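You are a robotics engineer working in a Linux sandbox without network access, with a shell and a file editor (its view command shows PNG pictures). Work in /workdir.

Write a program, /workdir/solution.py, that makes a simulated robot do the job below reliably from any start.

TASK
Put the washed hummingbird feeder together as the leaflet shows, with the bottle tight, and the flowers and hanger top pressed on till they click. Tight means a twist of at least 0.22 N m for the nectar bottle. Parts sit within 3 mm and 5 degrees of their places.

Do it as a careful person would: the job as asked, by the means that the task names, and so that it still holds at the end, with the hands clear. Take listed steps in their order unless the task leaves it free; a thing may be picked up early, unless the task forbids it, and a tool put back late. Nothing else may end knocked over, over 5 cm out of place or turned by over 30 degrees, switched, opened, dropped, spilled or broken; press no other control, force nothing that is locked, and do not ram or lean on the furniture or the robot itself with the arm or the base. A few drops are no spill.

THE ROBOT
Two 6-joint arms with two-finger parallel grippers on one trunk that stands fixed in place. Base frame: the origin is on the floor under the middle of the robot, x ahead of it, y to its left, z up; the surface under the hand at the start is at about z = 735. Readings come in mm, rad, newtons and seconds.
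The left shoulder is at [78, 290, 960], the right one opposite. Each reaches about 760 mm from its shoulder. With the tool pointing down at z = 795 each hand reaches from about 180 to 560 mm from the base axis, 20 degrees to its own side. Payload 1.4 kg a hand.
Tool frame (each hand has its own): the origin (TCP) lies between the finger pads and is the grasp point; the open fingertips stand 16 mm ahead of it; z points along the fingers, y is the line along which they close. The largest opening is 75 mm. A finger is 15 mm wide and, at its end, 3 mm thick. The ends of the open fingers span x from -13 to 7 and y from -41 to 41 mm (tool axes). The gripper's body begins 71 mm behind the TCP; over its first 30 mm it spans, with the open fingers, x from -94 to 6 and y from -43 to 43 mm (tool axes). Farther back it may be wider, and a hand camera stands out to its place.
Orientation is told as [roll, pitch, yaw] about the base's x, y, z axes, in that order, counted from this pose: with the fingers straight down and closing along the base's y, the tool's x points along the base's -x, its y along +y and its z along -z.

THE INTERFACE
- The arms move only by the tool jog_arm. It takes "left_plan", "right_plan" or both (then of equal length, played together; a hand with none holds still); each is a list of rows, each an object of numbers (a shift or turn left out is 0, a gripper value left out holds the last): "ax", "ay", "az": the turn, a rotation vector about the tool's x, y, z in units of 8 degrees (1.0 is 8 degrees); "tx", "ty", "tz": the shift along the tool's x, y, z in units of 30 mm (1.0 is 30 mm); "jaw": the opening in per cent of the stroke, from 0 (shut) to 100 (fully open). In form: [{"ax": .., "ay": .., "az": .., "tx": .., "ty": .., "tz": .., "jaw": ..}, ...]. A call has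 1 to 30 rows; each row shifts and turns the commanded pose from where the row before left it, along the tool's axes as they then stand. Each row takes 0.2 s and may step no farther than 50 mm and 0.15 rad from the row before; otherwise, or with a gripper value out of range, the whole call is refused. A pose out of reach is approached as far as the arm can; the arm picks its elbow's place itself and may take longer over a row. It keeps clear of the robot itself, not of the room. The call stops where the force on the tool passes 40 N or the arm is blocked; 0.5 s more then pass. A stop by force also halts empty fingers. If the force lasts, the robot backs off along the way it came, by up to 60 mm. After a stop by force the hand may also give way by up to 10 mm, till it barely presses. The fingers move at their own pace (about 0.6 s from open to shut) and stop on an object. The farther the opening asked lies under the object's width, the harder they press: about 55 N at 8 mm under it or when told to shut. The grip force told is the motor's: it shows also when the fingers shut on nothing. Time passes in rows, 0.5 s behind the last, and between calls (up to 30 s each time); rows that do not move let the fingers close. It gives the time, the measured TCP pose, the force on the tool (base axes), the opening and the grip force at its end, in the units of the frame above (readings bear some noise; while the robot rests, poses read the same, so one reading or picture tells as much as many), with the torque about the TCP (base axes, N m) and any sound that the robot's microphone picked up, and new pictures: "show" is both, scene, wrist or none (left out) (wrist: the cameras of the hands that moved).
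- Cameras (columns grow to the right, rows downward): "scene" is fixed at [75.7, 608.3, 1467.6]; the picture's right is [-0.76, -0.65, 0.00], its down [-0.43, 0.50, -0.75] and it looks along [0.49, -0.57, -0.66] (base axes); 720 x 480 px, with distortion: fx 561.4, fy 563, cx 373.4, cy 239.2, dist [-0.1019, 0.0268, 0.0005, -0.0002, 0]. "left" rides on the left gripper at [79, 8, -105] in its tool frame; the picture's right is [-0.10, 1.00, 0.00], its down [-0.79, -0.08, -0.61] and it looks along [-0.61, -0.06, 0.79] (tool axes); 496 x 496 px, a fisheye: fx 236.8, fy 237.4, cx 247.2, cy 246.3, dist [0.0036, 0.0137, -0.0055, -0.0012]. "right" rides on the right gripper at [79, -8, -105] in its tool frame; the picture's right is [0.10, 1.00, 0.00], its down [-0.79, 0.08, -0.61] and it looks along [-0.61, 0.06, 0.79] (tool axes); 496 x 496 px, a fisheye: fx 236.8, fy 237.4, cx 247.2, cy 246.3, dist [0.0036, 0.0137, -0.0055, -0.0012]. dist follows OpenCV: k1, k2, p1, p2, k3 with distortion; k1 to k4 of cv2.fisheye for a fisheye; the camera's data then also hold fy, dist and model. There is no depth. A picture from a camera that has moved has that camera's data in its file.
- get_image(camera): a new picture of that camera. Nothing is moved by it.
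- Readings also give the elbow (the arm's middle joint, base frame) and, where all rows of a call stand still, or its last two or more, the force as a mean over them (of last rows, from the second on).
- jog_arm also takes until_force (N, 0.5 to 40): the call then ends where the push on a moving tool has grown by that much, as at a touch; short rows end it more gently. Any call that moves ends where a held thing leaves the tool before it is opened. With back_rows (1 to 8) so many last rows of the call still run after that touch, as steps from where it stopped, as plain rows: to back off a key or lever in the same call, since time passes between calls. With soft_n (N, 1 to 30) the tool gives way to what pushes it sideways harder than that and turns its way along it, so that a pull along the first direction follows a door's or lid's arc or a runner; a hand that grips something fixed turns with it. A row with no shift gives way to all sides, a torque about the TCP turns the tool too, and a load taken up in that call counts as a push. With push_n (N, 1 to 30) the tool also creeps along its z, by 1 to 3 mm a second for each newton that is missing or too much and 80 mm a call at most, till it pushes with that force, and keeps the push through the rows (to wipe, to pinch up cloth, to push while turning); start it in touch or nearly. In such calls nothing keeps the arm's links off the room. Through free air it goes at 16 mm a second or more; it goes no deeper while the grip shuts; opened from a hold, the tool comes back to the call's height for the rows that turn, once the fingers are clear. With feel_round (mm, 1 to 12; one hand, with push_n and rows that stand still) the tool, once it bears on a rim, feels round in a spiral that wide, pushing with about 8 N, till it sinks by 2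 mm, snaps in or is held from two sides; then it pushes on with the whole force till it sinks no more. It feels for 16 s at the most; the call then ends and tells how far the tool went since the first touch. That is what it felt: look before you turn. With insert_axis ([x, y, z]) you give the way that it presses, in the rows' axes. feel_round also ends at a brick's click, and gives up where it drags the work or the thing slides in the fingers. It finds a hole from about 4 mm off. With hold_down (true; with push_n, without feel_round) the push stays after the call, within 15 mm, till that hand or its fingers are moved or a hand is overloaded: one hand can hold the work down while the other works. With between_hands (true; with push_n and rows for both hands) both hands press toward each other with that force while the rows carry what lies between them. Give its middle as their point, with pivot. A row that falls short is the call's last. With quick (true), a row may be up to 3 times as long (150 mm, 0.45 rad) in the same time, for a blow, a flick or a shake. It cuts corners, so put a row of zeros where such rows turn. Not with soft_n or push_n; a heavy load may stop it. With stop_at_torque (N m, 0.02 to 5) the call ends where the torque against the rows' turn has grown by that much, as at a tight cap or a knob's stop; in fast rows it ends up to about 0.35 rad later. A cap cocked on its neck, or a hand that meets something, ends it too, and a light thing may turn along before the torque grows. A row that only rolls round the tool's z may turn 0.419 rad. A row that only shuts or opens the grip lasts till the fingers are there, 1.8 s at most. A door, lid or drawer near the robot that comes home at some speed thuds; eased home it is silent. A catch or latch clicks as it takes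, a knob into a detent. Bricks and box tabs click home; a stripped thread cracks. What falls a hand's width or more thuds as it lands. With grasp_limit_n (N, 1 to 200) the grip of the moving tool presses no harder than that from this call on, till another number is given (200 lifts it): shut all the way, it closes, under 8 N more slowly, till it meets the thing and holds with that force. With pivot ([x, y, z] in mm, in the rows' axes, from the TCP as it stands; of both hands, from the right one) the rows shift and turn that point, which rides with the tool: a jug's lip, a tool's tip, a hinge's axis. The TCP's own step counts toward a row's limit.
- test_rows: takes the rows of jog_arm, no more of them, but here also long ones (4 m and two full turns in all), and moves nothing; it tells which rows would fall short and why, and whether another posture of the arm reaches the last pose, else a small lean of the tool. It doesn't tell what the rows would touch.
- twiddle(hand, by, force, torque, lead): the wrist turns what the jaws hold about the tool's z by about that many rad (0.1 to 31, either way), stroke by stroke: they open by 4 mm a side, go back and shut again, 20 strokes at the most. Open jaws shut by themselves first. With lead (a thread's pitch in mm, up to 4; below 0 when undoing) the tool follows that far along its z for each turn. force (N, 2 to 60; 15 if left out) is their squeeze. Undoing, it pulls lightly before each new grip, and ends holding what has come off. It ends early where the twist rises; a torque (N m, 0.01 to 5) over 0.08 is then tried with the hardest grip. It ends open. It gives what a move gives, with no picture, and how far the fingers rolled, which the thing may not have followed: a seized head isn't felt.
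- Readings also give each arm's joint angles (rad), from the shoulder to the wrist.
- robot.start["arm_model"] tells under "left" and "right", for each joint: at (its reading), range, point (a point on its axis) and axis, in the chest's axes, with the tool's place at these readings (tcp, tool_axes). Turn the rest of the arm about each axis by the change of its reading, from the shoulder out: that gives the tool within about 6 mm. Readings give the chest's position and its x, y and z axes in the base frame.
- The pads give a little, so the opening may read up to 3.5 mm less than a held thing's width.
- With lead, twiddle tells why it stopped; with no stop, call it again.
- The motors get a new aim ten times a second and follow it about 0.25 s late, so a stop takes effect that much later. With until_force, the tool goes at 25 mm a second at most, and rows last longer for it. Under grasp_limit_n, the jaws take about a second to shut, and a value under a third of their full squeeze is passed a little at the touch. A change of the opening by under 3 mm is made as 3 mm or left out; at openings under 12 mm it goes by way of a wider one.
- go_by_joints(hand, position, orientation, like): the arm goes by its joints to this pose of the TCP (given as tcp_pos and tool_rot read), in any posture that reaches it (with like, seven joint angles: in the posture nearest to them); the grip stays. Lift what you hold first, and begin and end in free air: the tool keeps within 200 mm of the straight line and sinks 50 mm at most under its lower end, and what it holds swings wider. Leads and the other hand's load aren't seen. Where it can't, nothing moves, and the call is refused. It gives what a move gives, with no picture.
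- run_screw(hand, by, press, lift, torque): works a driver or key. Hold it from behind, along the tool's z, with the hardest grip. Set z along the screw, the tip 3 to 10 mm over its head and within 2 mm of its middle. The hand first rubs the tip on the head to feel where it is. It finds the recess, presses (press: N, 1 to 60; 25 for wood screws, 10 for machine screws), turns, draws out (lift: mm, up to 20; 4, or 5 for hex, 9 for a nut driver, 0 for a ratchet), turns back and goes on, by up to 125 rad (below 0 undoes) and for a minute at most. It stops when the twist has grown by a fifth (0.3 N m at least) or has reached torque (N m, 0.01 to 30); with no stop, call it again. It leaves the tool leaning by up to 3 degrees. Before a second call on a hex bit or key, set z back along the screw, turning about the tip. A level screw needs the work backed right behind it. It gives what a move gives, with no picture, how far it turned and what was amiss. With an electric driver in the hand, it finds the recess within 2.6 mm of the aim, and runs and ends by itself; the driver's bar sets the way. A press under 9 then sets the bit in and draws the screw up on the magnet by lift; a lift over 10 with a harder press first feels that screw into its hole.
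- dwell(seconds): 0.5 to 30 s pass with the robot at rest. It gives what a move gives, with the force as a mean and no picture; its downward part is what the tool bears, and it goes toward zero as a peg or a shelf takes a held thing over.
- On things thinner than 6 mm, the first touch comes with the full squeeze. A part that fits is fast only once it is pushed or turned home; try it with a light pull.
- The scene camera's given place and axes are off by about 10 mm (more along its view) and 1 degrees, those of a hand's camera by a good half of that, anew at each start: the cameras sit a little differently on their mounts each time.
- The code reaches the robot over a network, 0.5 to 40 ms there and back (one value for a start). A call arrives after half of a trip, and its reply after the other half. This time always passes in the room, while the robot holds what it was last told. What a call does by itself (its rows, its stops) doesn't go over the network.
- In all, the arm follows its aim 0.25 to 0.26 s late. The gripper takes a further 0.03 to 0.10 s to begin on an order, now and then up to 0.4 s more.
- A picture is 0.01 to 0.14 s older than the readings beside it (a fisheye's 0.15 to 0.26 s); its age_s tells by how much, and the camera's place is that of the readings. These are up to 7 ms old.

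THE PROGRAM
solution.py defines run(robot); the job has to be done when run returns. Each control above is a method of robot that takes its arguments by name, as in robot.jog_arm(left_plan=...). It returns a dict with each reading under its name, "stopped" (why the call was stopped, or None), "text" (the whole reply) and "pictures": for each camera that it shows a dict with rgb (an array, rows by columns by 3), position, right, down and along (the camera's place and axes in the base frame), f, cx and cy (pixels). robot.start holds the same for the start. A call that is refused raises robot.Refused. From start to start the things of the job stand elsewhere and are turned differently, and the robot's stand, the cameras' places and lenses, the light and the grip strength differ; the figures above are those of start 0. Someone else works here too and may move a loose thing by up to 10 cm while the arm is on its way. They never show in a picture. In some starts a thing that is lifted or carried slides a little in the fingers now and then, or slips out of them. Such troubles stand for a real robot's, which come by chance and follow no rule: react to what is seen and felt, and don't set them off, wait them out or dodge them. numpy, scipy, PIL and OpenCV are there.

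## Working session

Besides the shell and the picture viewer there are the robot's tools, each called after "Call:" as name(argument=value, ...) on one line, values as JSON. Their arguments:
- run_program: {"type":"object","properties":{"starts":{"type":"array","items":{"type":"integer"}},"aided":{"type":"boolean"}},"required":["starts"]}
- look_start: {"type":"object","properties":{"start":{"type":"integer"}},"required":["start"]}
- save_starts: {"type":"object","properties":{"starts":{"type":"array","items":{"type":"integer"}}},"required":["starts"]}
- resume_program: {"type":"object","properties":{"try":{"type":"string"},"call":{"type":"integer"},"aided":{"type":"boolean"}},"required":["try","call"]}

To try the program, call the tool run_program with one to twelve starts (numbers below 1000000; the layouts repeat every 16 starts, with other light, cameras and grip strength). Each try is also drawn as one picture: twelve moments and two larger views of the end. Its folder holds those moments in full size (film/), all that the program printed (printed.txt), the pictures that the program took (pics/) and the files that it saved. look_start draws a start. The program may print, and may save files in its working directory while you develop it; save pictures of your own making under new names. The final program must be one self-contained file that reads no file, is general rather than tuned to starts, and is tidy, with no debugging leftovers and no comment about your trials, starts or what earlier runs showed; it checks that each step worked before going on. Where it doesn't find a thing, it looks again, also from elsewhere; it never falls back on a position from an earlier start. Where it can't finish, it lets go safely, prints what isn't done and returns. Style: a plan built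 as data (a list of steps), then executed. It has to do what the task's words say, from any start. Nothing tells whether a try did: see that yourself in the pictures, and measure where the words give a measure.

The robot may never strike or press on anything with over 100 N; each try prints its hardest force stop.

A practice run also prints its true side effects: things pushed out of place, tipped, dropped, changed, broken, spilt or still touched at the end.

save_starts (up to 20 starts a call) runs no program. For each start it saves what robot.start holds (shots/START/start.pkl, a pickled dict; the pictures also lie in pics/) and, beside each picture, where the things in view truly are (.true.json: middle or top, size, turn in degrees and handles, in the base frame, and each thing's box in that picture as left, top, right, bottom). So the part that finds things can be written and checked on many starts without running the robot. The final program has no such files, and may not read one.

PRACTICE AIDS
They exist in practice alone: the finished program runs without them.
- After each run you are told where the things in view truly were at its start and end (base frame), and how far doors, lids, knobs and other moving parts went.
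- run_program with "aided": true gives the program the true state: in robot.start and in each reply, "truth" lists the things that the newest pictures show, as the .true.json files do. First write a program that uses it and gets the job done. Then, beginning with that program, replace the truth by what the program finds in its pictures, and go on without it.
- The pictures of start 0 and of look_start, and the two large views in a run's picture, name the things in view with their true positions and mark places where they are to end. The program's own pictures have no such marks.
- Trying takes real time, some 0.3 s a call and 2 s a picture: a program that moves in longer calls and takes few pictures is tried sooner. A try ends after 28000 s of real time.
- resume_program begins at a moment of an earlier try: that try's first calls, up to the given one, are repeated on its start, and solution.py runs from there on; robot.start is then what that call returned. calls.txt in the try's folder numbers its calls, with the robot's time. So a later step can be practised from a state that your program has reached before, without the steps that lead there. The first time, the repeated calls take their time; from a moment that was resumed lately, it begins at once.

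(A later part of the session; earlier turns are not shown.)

```bash
cd /workdir; wc -l dev/src/*.py; ls dev; cat solution.py
```

```text
  214 dev/src/a_geom.py
   70 dev/src/b_parts.py
  194 dev/src/c_vision.py
  206 dev/src/d_arm.py
  124 dev/src/e_world.py
  234 dev/src/f_plan.py
  201 dev/src/g_find.py
  104 dev/src/h_start.py
  115 dev/src/i_look.py
  307 dev/src/j_hands.py
  152 dev/src/k_job.py
 1921 total
__pycache__
base.py
dbg.py
devlog.py
dimfit.py
lab.py
lg.sh
mont.py
pv.py
src
sub.py
import sys; sys.path[:0]=['/workdir/dev/src','/workdir/dev']
import k_job, devlog
def run(robot):
    devlog.S['stop']=lambda w,name: w.shake>1.5 or devlog.S['calls']>1400
    try: k_job.run(devlog.Spy(robot))
    except devlog.Stop: pass
```

```bash
cd /workdir/dev/src; cat a_geom.py b_parts.py d_arm.py
```

```text
import itertools
from collections import namedtuple
from contextlib import suppress
from functools import lru_cache

import cv2
import numpy as np
from scipy.optimize import least_squares
from scipy.spatial import ConvexHull
from scipy.spatial.transform import Rotation

# ---------------------------------------------------------------------------
# Frames (4 x 4 matrices, millimetres)
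# ---------------------------------------------------------------------------

rad = np.radians
norm = np.linalg.norm
X, Y, Z = np.eye(3)


def frame(R=np.eye(3), p=(0, 0, 0)):
    T = np.zeros(np.broadcast_shapes(np.shape(R)[:-2], np.shape(p)[:-1]) + (4, 4))
    T[..., :3, :3], T[..., :3, 3], T[..., 3, 3] = R, p, 1
    return T


def shift(*p):
    return frame(p=p[0] if len(p) == 1 else p)


def rot(v):
    return Rotation.from_rotvec(np.array(v, float)).as_matrix()


def turn(v):
    return frame(rot(v))


def rotvec(R):
    return Rotation.from_matrix(R[..., :3, :3]).as_rotvec()


def trued(T):
    """The frame, rid of rounding errors."""
    return frame(rot(rotvec(T)), T[:3, 3])


def inv(T):
    back = np.swapaxes(T[..., :3, :3], -1, -2)
    return frame(back, -(back @ T[..., :3, 3:])[..., 0])


def apply(T, p):
    """Points moved by one frame, or by each of several."""
    return np.asarray(p, float) @ np.swapaxes(T[..., :3, :3], -1, -2) + (T[:3, 3] if T.ndim == 2 else T[:, None, :3, 3])


def unit(v):
    return v / np.maximum(norm(v, axis=-1, keepdims=True), 1e-12)


def angle(a, b):
    return np.degrees(np.arccos(np.clip(unit(a) @ unit(b), -1, 1)))


def heading(T):
    return np.arctan2(T[1, 0] - T[0, 1], T[0, 0] + T[1, 1])


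def swing(a, b):
    """The shortest rotation that takes direction a to direction b."""
    axis = np.cross(a, b)
    if norm(axis) < 1e-9:
        axis = np.cross(a, [0.6, 0.48, 0.64])
    return rot(unit(axis) * rad(angle(a, b)))


def nudge(T, d):
    """T shifted by d[:3] and turned about its own origin by d[3:]."""
    return frame(rot(d[3:]) @ T[:3, :3], T[:3, 3] + d[:3])


def gap(A, B):
    """The nudge that takes A to B."""
    return np.concatenate([B[..., :3, 3] - A[..., :3, 3], rotvec(B @ inv(A))], -1)


def spread(mm, deg, R=None):
    """Covariance of a nudge, from its deviations along and about the axes R."""
    s = np.r_[np.broadcast_to(mm, 3), rad(np.broadcast_to(deg, 3))]
    B = np.kron(np.eye(2), np.eye(3) if R is None else R[:3, :3])
    return B @ np.diag(s ** 2) @ B.T


# ---------------------------------------------------------------------------
# Shapes: unions of convex solids, with the edges that show in a picture
# ---------------------------------------------------------------------------

WHITE, GREEN, YELLOW, RED, BLACK, CLEAR = range(6)


def ring(r, z, n=24, phase=0.0, at=(0, 0)):
    a = phase + np.arange(n) * 2 * np.pi / n
    return np.c_[at[0] + r * np.cos(a), at[1] + r * np.sin(a), np.full(n, z)]


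def lathe(profile, n=24, phase=0.0, at=(0, 0)):
    return np.vstack([ring(r, z, n, phase, at) for r, z in profile])


def box(xs, ys, zs):
    return np.array(list(itertools.product(xs, ys, zs)), float)


def around(n, corners):
    return [apply(turn(Z * 2 * np.pi * k / n), corners) for k in range(n)]


class Solid:
    """A convex body: the hull of its corners."""

    def __init__(self, corners):
        self.corners = corners
        self.hull = ConvexHull(corners)
        _, first = np.unique(self.hull.equations.round(4) + 0.0, axis=0, return_index=True)
        self.planes = self.hull.equations[first]
        self.middle = (corners.min(0) + corners.max(0)) / 2
        self.radius = norm(corners - self.middle, axis=1).max()

    def distance(self, p):
        """How far points lie outside (a lower bound); negative inside."""
        return (p @ self.planes[:, :3].T + self.planes[:, 3]).max(-1)

    def crossed(self, eye, p, grow):
        """Whether the sight lines from eye to the points pass through the body."""
        at_eye = self.planes[:, :3] @ eye + self.planes[:, 3] - grow
        rate = (p - eye) @ self.planes[:, :3].T
        t = -at_eye / np.where(abs(rate) < 1e-9, 1e-9, rate)
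        entry = np.where(rate < 0, t, 0).max(1)
        return entry < np.minimum(np.where(rate >= 0, t, 1).min(1), 1)

    def edges(self):
        """(end, end, normal, normal) for each edge between two faces."""
        hull = self.hull
        for f, (corners, others) in enumerate(zip(hull.simplices, hull.neighbors)):
            for k, g in enumerate(others):
                n1, n2 = hull.equations[f, :3], hull.equations[g, :3]
                if f < g and n1 @ n2 < 0.9998:
                    yield *self.corners[np.delete(corners, k)], n1, n2


EDGE = np.dtype([("p", float, 3), ("along", float, 3), ("n1", float, 3), ("n2", float, 3),
                 ("colour", int), ("sharp", bool), ("hole", bool)])


class Shape:
    """Solids as (corners, colour); holes as (outline, normal of the face that they open on)."""

    def __init__(self, solids, holes=(), step=2.0, seam=0.01):
        self.solids = [Solid(corners) for corners, _ in solids]
        self.colours = [colour for _, colour in solids]
        rows = []
        for solid, colour in zip(self.solids, self.colours):
            for a, b, n1, n2 in solid.edges():
                rows += [(p, unit(b - a), n1, n2, colour, n1 @ n2 < 0.6 and colour != BLACK, False) for p in self.dots(a, b, step)]
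        edges = np.array(rows, EDGE)
        free = np.ones(len(edges), bool)
        for solid in self.solids:
            for n in (edges["n1"], edges["n2"]):
                free &= solid.distance(edges["p"] + 0.2 * n) > seam
        rows = []
        for outline, n in holes:
            for a, b in zip(outline, np.roll(outline, 1, 0)):
                outward = unit((a + b) / 2 - outline.mean(0))
                rows += [(p, unit(b - a), n, -outward, WHITE, True, True) for p in self.dots(a, b, step)]
        self.edges = np.concatenate([edges[free], np.array(rows, EDGE)])
        self.corners = np.vstack([s.corners for s in self.solids])
        self.middle = (self.corners.min(0) + self.corners.max(0)) / 2
        self.radius = norm(self.corners - self.middle, axis=1).max()

    @staticmethod
    def dots(a, b, step):
        n = max(1, int(norm(b - a) / step))
        return [a + (b - a) * (k + 0.5) / n for k in range(n)]

    @classmethod
    def joined(cls, placed):
        """One shape out of (shape, pose) pairs."""
        whole = cls.__new__(cls)
        whole.solids = [Solid(apply(pose, solid.corners)) for shape, pose in placed for solid in shape.solids]
        whole.colours = [colour for shape, _ in placed for colour in shape.colours]
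        whole.edges = np.concatenate([shape.edges for shape, _ in placed])
        poses = np.concatenate([[pose] * len(shape.edges) for shape, pose in placed])
        for field in ("p", "along", "n1", "n2"):
            whole.edges[field] = np.einsum("nij,nj->ni", poses[:, :3, :3], whole.edges[field])
        whole.edges["p"] += poses[:, :3, 3]
        return whole

    def hides(self, eye, p, grow=-0.15):
        """Which points the shape hides from the eye (all in the shape's frame)."""
        hidden = np.zeros(len(p), bool)
        rays = unit(p - eye)
        for solid, colour in zip(self.solids, self.colours):
            to = solid.middle - eye
            near = np.flatnonzero(~hidden & (to @ to - (rays @ to) ** 2 < (solid.radius + grow + 1) ** 2))
            if len(near) and colour != CLEAR:
                hidden[near] = solid.crossed(eye, p[near], grow)
        return hidden

    def distance(self, p):
        return np.min([s.distance(p) for s in self.solids], axis=0)


from devlog import log, trace, sketch, keep, keep_view, checkpoint, S  # dev
from a_geom import *  # dev
# The parts. Each has its origin at the middle of its underside, with z up as it is assembled.

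HEX = 1 / np.cos(np.pi / 6)
PEG_RADIUS, PIN_RADIUS = 80.0, 47.0
THREAD, PITCH = 9.0, 3.0  # the bottle runs down so far, so far a turn


def make_dish():
    inner, outer = 61.8, 65.1
    wall = np.array([[r, s * r * np.tan(np.pi / 6), z] for r in (inner, outer) for s in (-1, 1) for z in (0, 25.1)])
    solids = [lathe([(inner * HEX, 0), (inner * HEX, 3)], 6, np.pi / 6), lathe([(10.9, 3), (10.9, 51.5), (9.9, 52.5)])]
    solids += around(6, wall) + around(6, box((outer, 90), (-7.9, 7.9), (0, 3.1)))
    solids += around(6, box((PEG_RADIUS - 2.8, PEG_RADIUS + 2.8), (-2.8, 2.8), (3.1, 19.2)))
    return Shape([(s, WHITE) for s in solids], step=2.5)


def make_cover():
    plate = lathe([(68.8 * HEX, 0), (68.8 * HEX, 9.2), (67.8 * HEX, 10.1)], 6, np.pi / 6)
    studs = [lathe([(18.9, 10.1), (18.9, 22)], 32), *around(6, lathe([(4, 10.1), (4, 17.2), (3.2, 18)], 16, at=(PIN_RADIUS, 0)))]
    feet = [ring(18.9, 10.1, 32), *around(6, ring(4, 10.1, 12, at=(PIN_RADIUS, 0)))]
    return Shape([(plate, RED)] + [(s, WHITE) for s in studs], [(h, Z) for h in (ring(11.8, 22), *feet)], step=2.5)


def make_perch():
    bar = apply(shift(29.1, 0, 3.1) @ turn(X * np.pi / 2), lathe([(2.6, -18.7), (3.4, -17.9), (3.4, 17.9), (2.6, 18.7)], 16))
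    solids = [box((-7.95, 7.95), (-7.95, 7.95), (0, 15)), box((7.95, 29.1), (-2.9, 2.9), (0.1, 5)), bar]
    holes = [(ring(3.65 * 2 ** 0.5, z, 4, np.pi / 4), n) for z, n in ((15, Z), (0, -Z))]
    return Shape([(s, GREEN) for s in solids], holes, step=1.2)


def make_flower():
    solids = [lathe([(9, 0), (9, 12.1)])] + around(5, lathe([(8.26, 12.1), (8.26, 16.6)], 36, at=(6.27, 0)))
    return Shape([(s, YELLOW) for s in solids], [(ring(4.4, 0), -Z), (ring(4.4, 16.6), Z)], step=1.2)


def make_bottle():
    solids = [(lathe([(21.2, 0), (21.2, 15.3)], 32), RED), (lathe([(5.1, 122), (5.1, 132.8), (4.1, 133.8)], 16), RED),
              (lathe([(16, 15.3), (28, 40.5), (28, 111), (20, 122)], 32), CLEAR)]
    return Shape(solids, [(ring(12, 0), -Z)])


def make_hanger():
    hoop = [apply(shift(0, 0, 30.4) @ turn(Y * k * np.pi / 8) @ shift(10, 0, 0), ring(2.4, 0, 12)) for k in range(17)]
    solids = [lathe([(28, 0), (28, 8.4), (17.6, 15.3), (5, 20.9)], 40)] + [np.vstack(pair) for pair in zip(hoop, hoop[1:])]
    return Shape([(s, RED) for s in solids], step=1.5, seam=0.12)


SHAPES = {"dish": make_dish(), "cover": make_cover(), "perch": make_perch(),
          "flower": make_flower(), "bottle": make_bottle(), "hanger": make_hanger()}
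ROUND = ("flower", "hanger", "bottle")
FOLD = {"dish": 6, "cover": 6, "perch": 1, "flower": 24, "bottle": 24, "hanger": 24}  # like positions in a full turn


def aligned(kind, pose, like):
    """The pose, turned about its axis to the like position that is nearest to another."""
    spin, step = heading(inv(pose) @ like), 2 * np.pi / FOLD[kind]
    return pose @ turn(Z * (spin if kind in ROUND else step * round(spin / step)))


# Where each part goes: the part that carries it, how many seats there are, where the first lies,
# how high above its seat the part stands if it misses its peg, and whether it clicks home.
Joint = namedtuple("Joint", "base count at ledge clicks")
JOINTS = {
    "perch": Joint("dish", 6, (PEG_RADIUS, 0, 3.1), 16.1, False),
    "cover": Joint("dish", 1, (0, 0, 19), 27.5, False),
    "flower": Joint("cover", 6, (PIN_RADIUS, 0, 10.1), 7.9, True),
    "bottle": Joint("dish", 1, (0, 0, 41), 11.5, False),
    "hanger": Joint("bottle", 1, (0, 0, 122), 11.8, True),
}
from c_vision import *  # dev
# ---------------------------------------------------------------------------
# The arms
# ---------------------------------------------------------------------------

AXES = (2, 1, 1, 1, 0, 2)
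LINKS = np.array([[20.4, 0, 0], [0, 0, 264], [-59.9, 0, 245], [0.4, 0, 74.5], [0, 0, 0], [44, 0, 165.7]])
MASSES = np.array([0, 1.47, 0.98, 0.47, 0.4, 0.7])
FOREARM, STRAIGHT = norm(LINKS[2]), np.arctan2(59.9, 245)
LOWEST = np.array([-2.5, -1.53, STRAIGHT + 0.1, -1.53, -1.53, -2.05])
HIGHEST = np.array([2.5, 2.05, 3.05, 1.53, 1.53, 2.05])
DOWN = np.diag([-1.0, 1, -1])
STIFFNESS = np.array([80, 80, 80, 10, 10, 10]) * 1000.0  # N mm a radian
WIDEST = 75.0

# What parts the true arm from its readings: joint offsets, the joints' give per N m, a shift of the shoulder.
USUAL_FLAWS = np.r_[np.zeros(6), rad([0, 0.06, 0.01, 0.4, 0.5, 2.0]), np.zeros(3)]
FLAW_SPREAD = np.r_[rad([2, 1.5, 1.5, 4, 4, 4]), rad([0.01, 0.02, 0.03, 0.15, 0.5, 0.5]), 15, 15, 15]


def about(axis, a):
    """Rotations about a coordinate axis by an array of angles."""
    i, j = (axis + 1) % 3, (axis + 2) % 3
    R = np.zeros(np.shape(a) + (3, 3))
    R[..., axis, axis] = 1
    R[..., i, i] = R[..., j, j] = np.cos(a)
    R[..., j, i], R[..., i, j] = np.sin(a), -np.sin(a)
    return R


def forward(q):
    """The tool's pose from the shoulder, and the torque of the arm's weight on each joint."""
    R, p, points, axes = np.eye(3), np.zeros(q.shape[:-1] + (3,)), [], []
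    for k, axis in enumerate(AXES):
        R = R @ about(axis, q[..., k])
        points.append(p)
        axes.append(R[..., axis])
        p = p + R @ LINKS[k]
    middles = [(a + b) / 2 for a, b in zip(points, points[1:])] + [p + R @ [-30, 0, -90]]
    levers = [sum(MASSES[m] * (middles[m] - points[k]) for m in range(k, 6)) for k in range(6)]
    return frame(R, p), np.stack([(np.cross(r, -0.00981 * Z) * a).sum(-1) for r, a in zip(levers, axes)], -1)


def inverse(T):
    """Joint angles for tool poses; the elbow comes out straight where they are out of reach."""
    wrist = T[..., :3, 3] - T[..., :3, :3] @ LINKS[5]
    yaw = np.arctan2(wrist[..., 1], wrist[..., 0])
    M = about(2, -yaw) @ T[..., :3, :3]
    pitch = np.arctan2(M[..., 0, 2], M[..., 2, 2]) % (2 * np.pi)
    w = (about(2, -yaw) @ wrist[..., None])[..., 0] - about(1, pitch) @ LINKS[3] - LINKS[0]
    upper = LINKS[1, 2]
    bend = np.arccos(np.clip(((w * w).sum(-1) - upper ** 2 - FOREARM ** 2) / (2 * upper * FOREARM), -1, 1))
    lift = np.arctan2(w[..., 0], w[..., 2]) - np.arctan2(FOREARM * np.sin(bend), upper + FOREARM * np.cos(bend))
    return np.stack([yaw, lift, bend + STRAIGHT, pitch - lift - bend - STRAIGHT,
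                     -np.arcsin(np.clip(M[..., 1, 2], -1, 1)), np.arctan2(M[..., 1, 0], M[..., 1, 1])], -1)


def leeway(q):
    """How far joint angles stay from their nearest limit (rad)."""
    return np.minimum(q - LOWEST, HIGHEST - q).min(-1)


def upright(azimuth, lean, roll=0.0):
    """A tool orientation: fingers leaning from straight down toward an azimuth, rolled about themselves."""
    return about(2, azimuth) @ about(1, -lean) @ DOWN @ about(2, roll)


# The hand in the tool's frame. Finger sections: z, back face x, thickness.
FINGER = [(16, -4.3, 2.5), (6, -16.1, 4.3), (-5, -25.5, 5.7), (-20, -37.6, 10.3), (-36, -50.5, 17), (-52, -67.3, 23.2)]
TIP = 16.0


@lru_cache(None)
def make_hand(width):
    cuts = [box((back, 6 + 0.02 * (TIP - z)), (width / 2 + 0.04 * (TIP - z), width / 2 + thick), (z,)) for z, back, thick in FINGER]
    solids = [np.vstack(pair) * [1, s, 1] for pair in zip(cuts, cuts[1:]) for s in (1, -1)]
    half = max(43, width / 2 + 24)
    hand = Shape([(s, BLACK) for s in solids + [box((-94, 7), (-half, half), (-100, -62))]], step=1.0, seam=0.15)
    hand.edges = hand.edges[hand.edges["p"][:, 2] > -45]
    return hand


class Mishap(Exception):
    """Something did not go as it should; the step is taken up again from what is then seen."""


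class Arm:
    """One arm: its readings, where its hand truly is, and its moves. Poses are the true tool's."""

    def __init__(self, robot, name):
        self.robot, self.name = robot, name
        self.side = 1 if name == "left" else -1
        self.root = np.add(robot.start["chest position"], (60, 300 * self.side, 0))
        self.flaws = USUAL_FLAWS
        self.rounds = []  # the sightings from which the flaws were reckoned
        self.white = np.full(3, 180.0)  # the colour of the grey mat in this hand's camera
        self.held = self.in_hand = None  # the part in the fingers, and its pose in the tool's frame
        self.clicks = 0  # how many it has heard
        self.read(robot.start)
        self.aim = self.q  # the joint angles last commanded
        self.mount = inv(shift(self.root) @ forward(self.q)[0]) @ camera_pose(robot.start["pictures"][name])

    def read(self, reply):
        R = Rotation.from_euler("xyz", reply[self.name + "_tool_rot"]).as_matrix() @ DOWN
        self.q = inverse(frame(R, reply[self.name + "_tcp_pos"] - self.root))
        self.width = reply[self.name + "_width"]
        self.force, self.moment = np.array(reply[self.name + "_ft_force"]), np.array(reply[self.name + "_moment"])
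        self.clicks += "snap" in str(reply.get("heard"))

    def tool(self, q, flaws=None):
        flaws = self.flaws if flaws is None else flaws
        return shift(self.root + flaws[12:]) @ forward(q + flaws[:6] + flaws[6:12] * forward(q)[1])[0]

    def joints(self, T):
        """The readings at which the tool truly has these poses; past a limit where it cannot."""
        true = inverse(shift(-self.root - self.flaws[12:]) @ T)
        q = true - self.flaws[:6] - self.flaws[6:12] * forward(true)[1]
        q[..., 2] = np.where(true[..., 2] < LOWEST[2], STRAIGHT, q[..., 2])
        return q

    @property
    def pose(self):
        return self.tool(self.q)

    def jog(self, rows, **options):
        try:
            reply = self.robot.jog_arm(**{self.name + "_plan": rows}, **options)
        except self.robot.Refused as why:
            raise Mishap(f"a move was refused ({why})") from why
        self.read(reply)
        trace(self, rows, options, reply)  # dev
        if reply["stopped"]:
            self.aim = self.q
            raise Mishap(f"the {self.name} arm stopped ({reply['stopped']})")
        return reply

    def command(self, aims):
        """Commands joint angles, one row each."""
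        for first in range(0, len(aims), 30):
            some = np.clip(aims[first:first + 30], LOWEST - 0.03, HIGHEST + 0.03)
            poses = forward(np.vstack([self.aim, some]))[0]
            self.jog([row(step) for step in inv(poses[:-1]) @ poses[1:]])
            self.aim = some[-1]

    def follow(self, path):
        """Moves through joint angles, the command staying as far ahead of the readings as it is."""
        self.command(path + self.aim - self.q)

    def travel(self, path):
        """Moves through joint angles, the command's lead fading on the way."""
        self.command(path + np.linspace(self.aim - self.q, 0, len(path) + 1)[1:])

    def glide(self, goal, pace=10.0):
        """Moves in a straight line, pace millimetres a row."""
        path = self.joints(line(self.pose, goal, pace))
        if leeway(path).min() < -0.03:
            raise Mishap("a place is out of reach")
        self.follow(path)

    def settle(self, goal, within=0.9, tries=6):
        """Corrects for the joints' friction until the tool rests at the goal."""
        for _ in range(tries):
            miss = gap(self.pose, goal)
            if norm(miss * [1, 1, 1, 30, 30, 30]) < within:
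                break
            self.glide(nudge(self.pose, 0.8 * miss))

    def lead(self, force, point):
        """How far the command must lead the joints for a point of the tool to press with a force."""
        motion = gap(self.pose, self.tool(self.q + 1e-5 * np.eye(6))) / 1e-5
        return motion @ np.r_[force, np.cross(point - self.pose[:3, 3], force)] / STIFFNESS

    def twist(self, point):
        """The torque on the tool about the vertical through a point (N m)."""
        return self.moment[2] + np.cross(self.pose[:3, 3] - point, self.force)[2] / 1000

    def jaws(self, width):
        self.jog([{"jaw": float(np.clip(100 * width / WIDEST, 0, 100))}, {}, {}])

    def look(self):
        picture = self.jog([{}, {}], show="wrist")["pictures"][self.name]
        view = View(picture, self.pose @ self.mount, self.white)
        view.screens.append((make_hand(round(self.width)), self.pose, 1.0))
        keep_view(self, picture, view)  # dev
        return view


def row(step):
    turned, shifted = np.degrees(rotvec(step)) / 8, step[:3, 3] / 30
    return dict(zip(("ax", "ay", "az", "tx", "ty", "tz"), map(float, (*turned, *shifted))))


def line(start, goal, pace):
    whole = gap(start, goal)
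    n = int(max(norm(whole[:3]) / pace, norm(whole[3:]) / (0.006 * pace))) + 1
    return np.array([nudge(start, whole * k / n) for k in range(1, n + 1)])


def sweep(a, b, pace=30.0):
    """Joint angles from a to b, in steps of at most pace millimetres."""
    for n in itertools.count(1):
        path = np.linspace(a, b, n + 1)
        T = forward(path)[0]
        steps = inv(T[:-1]) @ T[1:]
        if norm(steps[:, :3, 3], axis=1).max() < pace and norm(rotvec(steps), axis=1).max() < 0.004 * pace:
            return path[1:]
```

```bash
cd /workdir/dev/src; cat c_vision.py e_world.py
```

```text
from a_geom import *  # dev
# ---------------------------------------------------------------------------
# Pictures, and fitting a shape's edges to them
# ---------------------------------------------------------------------------

# Rows: brightness, and mixes of r, g, b that stand out on green, yellow and red plastic.
CHANNELS = np.array([[0.3, 0.5, 0.2], [-1, 1, 0], [-0.5, 1, -0.5], [1, -1, 0]], np.float32)

EDGE_NOISE = 0.7  # px; neighbouring edge points err together

Fit = namedtuple("Fit", "pose cov score count")


def camera_pose(picture):
    return trued(frame(np.array([picture["right"], picture["down"], picture["along"]]).T, picture["position"]))


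class View:
    """A picture and the pose of its camera (x right, y down, z ahead)."""

    def __init__(self, picture, pose, white=(180, 180, 180)):
        self.rgb = np.asarray(picture["rgb"])
        self.balance(white)
        self.pose = pose
        self.focal = np.array([picture["f"], picture.get("fy", picture["f"])])
        self.centre = np.array([picture["cx"], picture["cy"]])
        self.dist = np.array(picture["dist"], float)
        self.fisheye = picture["model"] == "fisheye"
        self.screens = []  # (shape, pose, margin) of what stands in the way
        linear = 180 * (self.rgb / np.float32(180)) ** 2.2  # blur leaves edges in their place only in linear light
        smooth = cv2.GaussianBlur(linear, (0, 0), 0.6) @ CHANNELS.T
        self.slopes = [cv2.Scharr(smooth, cv2.CV_32F, *d) / 32 for d in ((1, 0), (0, 1))]
        self.light = 2.2 * cv2.GaussianBlur(smooth[..., 0], (0, 0), 1.5) + 8

    def balance(self, white):
        self.hsv = cv2.cvtColor((self.rgb / white).astype(np.float32), cv2.COLOR_RGB2HSV)

    def project(self, p):
        q = apply(inv(self.pose), p)
        r = np.maximum(norm(q[..., :2], axis=-1, keepdims=True), 1e-9)
        k = self.dist
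        if self.fisheye:
            a = np.minimum(np.arctan2(r, q[..., 2:]), 1.5)
            bent = a * np.polyval([k[3], k[2], k[1], k[0], 1], a * a)
        else:
            a = np.minimum(r / np.maximum(q[..., 2:], 1e-6), 1.5)
            bent = a * np.polyval([k[4], k[1], k[0], 1], a * a)
        return q[..., :2] / r * bent * self.focal + self.centre

    def rays(self, uv):
        uv = np.asarray(uv, float).reshape(-1, 1, 2)
        K = np.array([[self.focal[0], 0, self.centre[0]], [0, self.focal[1], self.centre[1]], [0, 0, 1]])
        flat = (cv2.fisheye.undistortPoints if self.fisheye else cv2.undistortPoints)(uv, K, self.dist)
        return unit(np.c_[flat[:, 0], np.ones(len(uv))]) @ self.pose[:3, :3].T

    def on_level(self, uv, z):
        """Where the sight lines through pixels meet the height z."""
        rays, eye = self.rays(uv), self.pose[:3, 3]
        return eye + rays * (z - eye[2]) / np.minimum(rays[:, 2:], -1e-3)

    def inside(self, uv):
        height, width = self.rgb.shape[:2]
        ok = (uv > 3).all(-1) & (uv[..., 0] < width - 4) & (uv[..., 1] < height - 4)
        return ok & (norm(uv - self.centre, axis=-1) < 258) if self.fisheye else ok

    def sees(self, p):
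        ok = self.inside(self.project(p))
        for shape, pose, margin in self.screens:
            back = inv(pose)
            ok[ok] = ~shape.hides(apply(back, self.pose[:3, 3]), apply(back, p[ok]), margin)
        return ok

    def sample(self, image, uv):
        uv = uv.astype(np.float32)
        return cv2.remap(image, uv[..., 0], uv[..., 1], cv2.INTER_LINEAR, borderMode=cv2.BORDER_REPLICATE)


class Outline:
    """The edge points of a shape that a view shows, and how they move with the shape."""

    def __init__(self, view, shape, pose, most=400):
        eye = apply(inv(pose), view.pose[:3, 3])
        e = shape.edges
        sight = unit(eye - e["p"])
        c1, c2 = (sight * e["n1"]).sum(1), (sight * e["n2"]).sum(1)
        rim = (c1 > 0) != (c2 > 0)
        crease = e["sharp"] & (np.minimum(c1, c2) > 0.12)
        index = np.flatnonzero(np.where(e["hole"], c1 > 0.2, rim | crease))
        index = index[view.sees(apply(pose, e["p"][index]))]
        index = index[~shape.hides(eye, e["p"][index])]
        self.count = len(index)
        if len(index) > most:
            index = index[np.linspace(0, len(index) - 1, most).astype(int)]
        e, c1, c2, rim = e[index], c1[index], c2[index], rim[index]
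        self.view, self.index, self.edges, self.rim = view, index, e, rim & ~e["hole"]
        # "face" is the visible (else the upper) face; the picture normal points off it.
        up1, up2 = e["n1"] @ pose[2, :3], e["n2"] @ pose[2, :3]
        first = (e["hole"] | np.where(rim, c1 > 0, up1 > up2))[:, None]
        face, other = np.where(first, e["n1"], e["n2"]), np.where(first, e["n2"], e["n1"])
        off = unit(other - face * (other * face).sum(1, keepdims=True))
        outward = np.where(self.rim[:, None], face + other, off) @ pose[:3, :3].T
        self.lit = e["hole"] | (e["sharp"] & (e["colour"] == WHITE) & (face @ pose[2, :3] > 0.8))
        p = apply(pose, e["p"])
        self.uv = view.project(p)
        slope = np.stack([view.project(p + 0.01 * d) - self.uv for d in np.eye(3)], -1) / 0.01
        self.along = unit(np.einsum("nij,nj->ni", slope, e["along"] @ pose[:3, :3].T))
        self.normal = self.along[:, ::-1] * [1, -1]
        self.normal *= np.where(np.einsum("ni,nij,nj->n", self.normal, slope, outward) < 0, -1, 1)[:, None]
        pull = np.einsum("ni,nij->nj", self.normal, slope)
        self.J = np.c_[pull, np.cross(p - pose[:3, 3], pull)]

    def peaks(self, offsets):
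        """Where along its normal the picture looks like each edge, and how much."""
        view, colour = self.view, self.edges["colour"]
        uv = self.uv[:, None] + offsets[None, :, None] * self.normal[:, None]
        gx, gy = (sum(view.sample(g, uv + d * self.along[:, None]) for d in (-1, 0, 1)) / 3 for g in view.slopes)
        across = gx * self.normal[:, :1, None] + gy * self.normal[:, 1:, None]
        lengthwise = gx * self.along[:, :1, None] + gy * self.along[:, 1:, None]
        bright = across[..., 0]
        bright = np.where(self.lit[:, None], -bright, abs(bright))
        bright = np.where((colour == BLACK)[:, None] & self.rim[:, None], across[..., 0], bright)
        bright = np.maximum(bright - 0.5 * abs(lengthwise[..., 0]), 0)
        rows, tinted = np.arange(len(colour)), np.isin(colour, (GREEN, YELLOW, RED))
        channel = np.where(tinted, colour, 0)
        tint = -across[rows, :, channel] - 0.5 * abs(lengthwise[rows, :, channel])
        mixed = np.maximum(tint + 0.4 * bright, 0)
        strength = np.where((tinted & self.rim)[:, None], mixed, np.where(tinted[:, None], 0.7, 1) * bright)
        a, b, c = strength[:, :-2], strength[:, 1:-1], strength[:, 2:]
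        peak = (b > a) & (b >= c)
        place = offsets[1:-1] + (offsets[1] - offsets[0]) * 0.5 * (a - c) / np.minimum(a - 2 * b + c, -1e-9) * peak
        b = b / view.sample(view.light, uv[:, 1:-1])
        return place, peak * b ** 2 / (b ** 2 + 0.02 ** 2) * (b / (b + 0.05) + 0.6) / 1.4


def fit_shape(views, shape, pose, cov, start=None, search=True):
    """The pose near (pose, cov) at which the shape's edges best match the views."""
    prior, weight = pose, np.linalg.inv(cov)
    pose = prior if start is None else start
    rng = np.random.default_rng(0)
    stages = ([2.5, 0.9] if search else []) + [None, None, None]
    for blur, stage in zip((2.0, 1.2, 1.5, 0.8, 0.6)[-len(stages):], stages):
        outlines = [o for o in (Outline(v, shape, pose) for v in views) if len(o.uv)]
        if sum(len(o.uv) for o in outlines) < 12:
            return Fit(prior, cov, 0.0, 0)
        J = np.vstack([o.J for o in outlines])
        sigma = np.sqrt(np.einsum("ni,ij,nj->n", J, cov, J))
        reach = np.ceil(np.clip(stage * np.percentile(sigma, 80), 4, 32)) if stage else 4
        offsets = np.arange(-reach, reach + 0.1, 0.5)
        place, mass = map(np.vstack, zip(*(o.peaks(offsets) for o in outlines)))
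        away = gap(prior, pose)
        if stage:
            step = vote(J, mass, offsets[1:-1], cov * (stage / 2.5) ** 2, weight, away, blur, rng)
        else:
            step = np.zeros(6)
            for _ in range(4):
                miss = place - (J @ step)[:, None]
                like = mass * np.exp(-0.5 * (miss / blur) ** 2)
                best = like.argmax(1)[:, None]
                w, target = (np.take_along_axis(a, best, 1)[:, 0] for a in (like, place))
                info = (J.T * w) @ J / EDGE_NOISE ** 2 + weight
                step = np.linalg.solve(info, (J.T * w) @ target / EDGE_NOISE ** 2 - weight @ away)
        pose = nudge(pose, step)
    return Fit(pose, np.linalg.inv(info), float(w.mean()), sum(o.count for o in outlines))


def best_fit(views, shape, pose, cov, tries):
    """The best of several fits, begun at the pose and at random places round it."""
    steps = np.random.default_rng(0).multivariate_normal(np.zeros(6), cov, tries, method="eigh")
    steps[0] = 0
    fits = [fit_shape(views, shape, pose, cov, search=False)] + [fit_shape(views, shape, pose, cov, nudge(pose, step)) for step in steps]
    return max(fits, key=lambda fit: fit.score)


def vote(J, mass, offsets, cov, weight, away, blur, rng, tries=1500):
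    """Random search for the nudge that lays most edge points on picture edges."""
    keep = np.linspace(0, len(J) - 1, min(len(J), 200)).astype(int)
    J, mass = J[keep].astype(np.float32), mass[keep]
    middle, rows = np.zeros(6), np.arange(len(J))
    for width in (2.0 * blur, 1.5 * blur, 1.2 * blur, blur, 0.8 * blur):
        field = np.zeros(mass.shape, np.float32)
        for k in range(-int(5 * width), int(5 * width) + 1):
            lo, hi = max(k, 0), mass.shape[1] + min(k, 0)
            if hi > lo:
                field[:, lo:hi] = np.maximum(field[:, lo:hi], mass[:, lo - k:hi - k] * np.exp(-0.125 * (k / width) ** 2))
        field[:, [0, -1]] = 0
        steps = np.vstack([middle, rng.multivariate_normal(middle, cov, tries, method="eigh")])
        cells = np.clip(np.rint((steps.astype(np.float32) @ J.T - offsets[0]) * 2), 0, len(offsets) - 1).astype(int)
        total = steps + away
        score = field[rows, cells].mean(1) - 0.004 * ((total @ weight) * total).sum(1)
        best = steps[np.argsort(-score)[:30]]
        middle = best[0]
        cov = (best - middle).T @ (best - middle) / len(best) * 0.7 + cov * 0.03
    return middle

from d_arm import *  # dev
from b_parts import *  # dev
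# ---------------------------------------------------------------------------
# What is on the table, and the room that it leaves for the hands
# ---------------------------------------------------------------------------

TABLE_TOP, MAT_TOP = 735.0, 747.0
UNSEEN = 895.0  # nothing on the table is higher than this
MAT_HALF = np.array([165.0, 355.0])
LEAFLET = Shape([(np.vstack([box((168, 300), (-208, 208), (-12,)), box((275, 300), (-208, 208), (310,))]), WHITE)], step=100)


def skin(corners, spacing):
    """Points along the edges and face diagonals of a convex body."""
    pairs = {tuple(sorted(pair)) for face in ConvexHull(corners).simplices for pair in itertools.combinations(face, 2)}
    points = np.vstack([corners, *(Shape.dots(corners[a], corners[b], spacing) for a, b in pairs)])
    return points[np.unique(np.floor(points / (0.6 * spacing)), axis=0, return_index=True)[1]]


@lru_cache(None)
def hand_skin(width):
    fingers = make_hand(width).solids[:-1]
    body = box((-94, 9), (-48, 48), (-100, -62))
    camera = box((64, 94), (-22, 22), (-127, -96))
    boom = box((0, 70), (-12, 12), (-135, -115))
    wrist = lathe([(36, -110), (36, -250)], 6, at=(-44, 0))
    points = [s.corners for s in fingers] + [skin(s.corners, 5 + 1.5 * k) for k, s in enumerate(fingers)]
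    points += [body, camera, skin(body, 24), skin(camera, 16), skin(boom, 30), skin(wrist, 45)]
    return np.unique(np.vstack(points).round(2), axis=0)


@lru_cache(None)
def part_skin(kind):
    return np.vstack([skin(s.corners, 5) for s in SHAPES[kind].solids])


class Part:
    """A part, where it was last seen, and how well."""

    def __init__(self, kind, pose, merit=0.0):
        self.kind, self.pose, self.merit = kind, pose, merit
        self.seen = pose  # as the camera has it, which may be a little over or under the ground

    @property
    def shape(self):
        return SHAPES[self.kind]

    @property
    def middle(self):
        return apply(self.pose, self.shape.middle)

    @property
    def tilt(self):
        return angle(self.pose[:3, 2], Z)


class World:
    """The arms, the table, the mat (a frame at the middle of its top), the leaflet behind it, and the parts."""

    def __init__(self, arms):
        self.arms = arms
        self.floor = UNSEEN  # the hands stay above this
        self.mat = self.site = shift(570, 0, MAT_TOP)  # the site is where the feeder is put together
        self.dish = Part("dish", self.site)
        self.parts = [self.dish]
        self.mounted = {}  # (kind, number) of a seat: the part on it
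        self.tight = False
        self.missed = self.site[:3, 3]  # where a part was last missed
        self.shake = 0.0  # grows with each mishap, so that the next try goes another way
        self.rng = np.random.default_rng(0)

    @property
    def feeder(self):
        return [self.dish, *self.mounted.values()]

    def loose(self, kind=None):
        return [part for part in self.parts if part not in self.feeder and kind in (None, part.kind)]

    def base(self, kind):
        """The part that carries those of this kind."""
        return self.mounted.get((JOINTS[kind].base, 0), self.dish)

    def seat(self, kind, number):
        return self.base(kind).pose @ turn(Z * number * np.pi / 3) @ shift(JOINTS[kind].at)

    def free_seats(self, kind):
        return [number for number in range(JOINTS[kind].count) if (kind, number) not in self.mounted]

    def put(self, part, pose):
        """Notes a new pose; the feeder's parts move together."""
        move = pose @ inv(part.pose)
        for each in self.carried(part):
            each.pose = trued(move @ each.pose)

    def carried(self, part):
        """What moves with a part."""
        return self.feeder if part in self.feeder else [part]

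    def forget(self, part):
        if part in self.loose():
            self.parts.remove(part)
            self.missed = part.middle

    def off_mat(self, p):
        """How far points lie beside the mat; negative over it."""
        return (abs(apply(inv(self.mat), p)[..., :2]) - MAT_HALF).max(-1)

    def ground(self, p):
        return np.where(self.off_mat(p) < 0, MAT_TOP, TABLE_TOP)

    def room(self, poses, points, ignore=(), most=25.0):
        """The least distance from the points, carried to each pose, to anything."""
        p = apply(poses, points)
        room = np.minimum(p[..., 2] - self.floor, np.maximum(self.off_mat(p) - 1, p[..., 2] - MAT_TOP)).clip(max=most)
        lowest, highest = p.min((0, 1)) - most, p.max((0, 1)) + most
        for shape, pose in [(LEAFLET, self.mat)] + [(part.shape, part.pose) for part in self.parts if part not in ignore]:
            corners = apply(pose, shape.corners)
            low, high = corners.min(0), corners.max(0)
            if (low < highest).all() and (high > lowest).all():
                near = np.nonzero((p[..., 2] < high[2] + most) & (p[..., 0] > low[0] - most))
                inside = ((p[near] > low - most) & (p[near] < high + most)).all(1)
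                near = tuple(index[inside] for index in near)
                room[near] = np.minimum(room[near], shape.distance(apply(inv(pose), p[near])))
        return room.min(-1)
```

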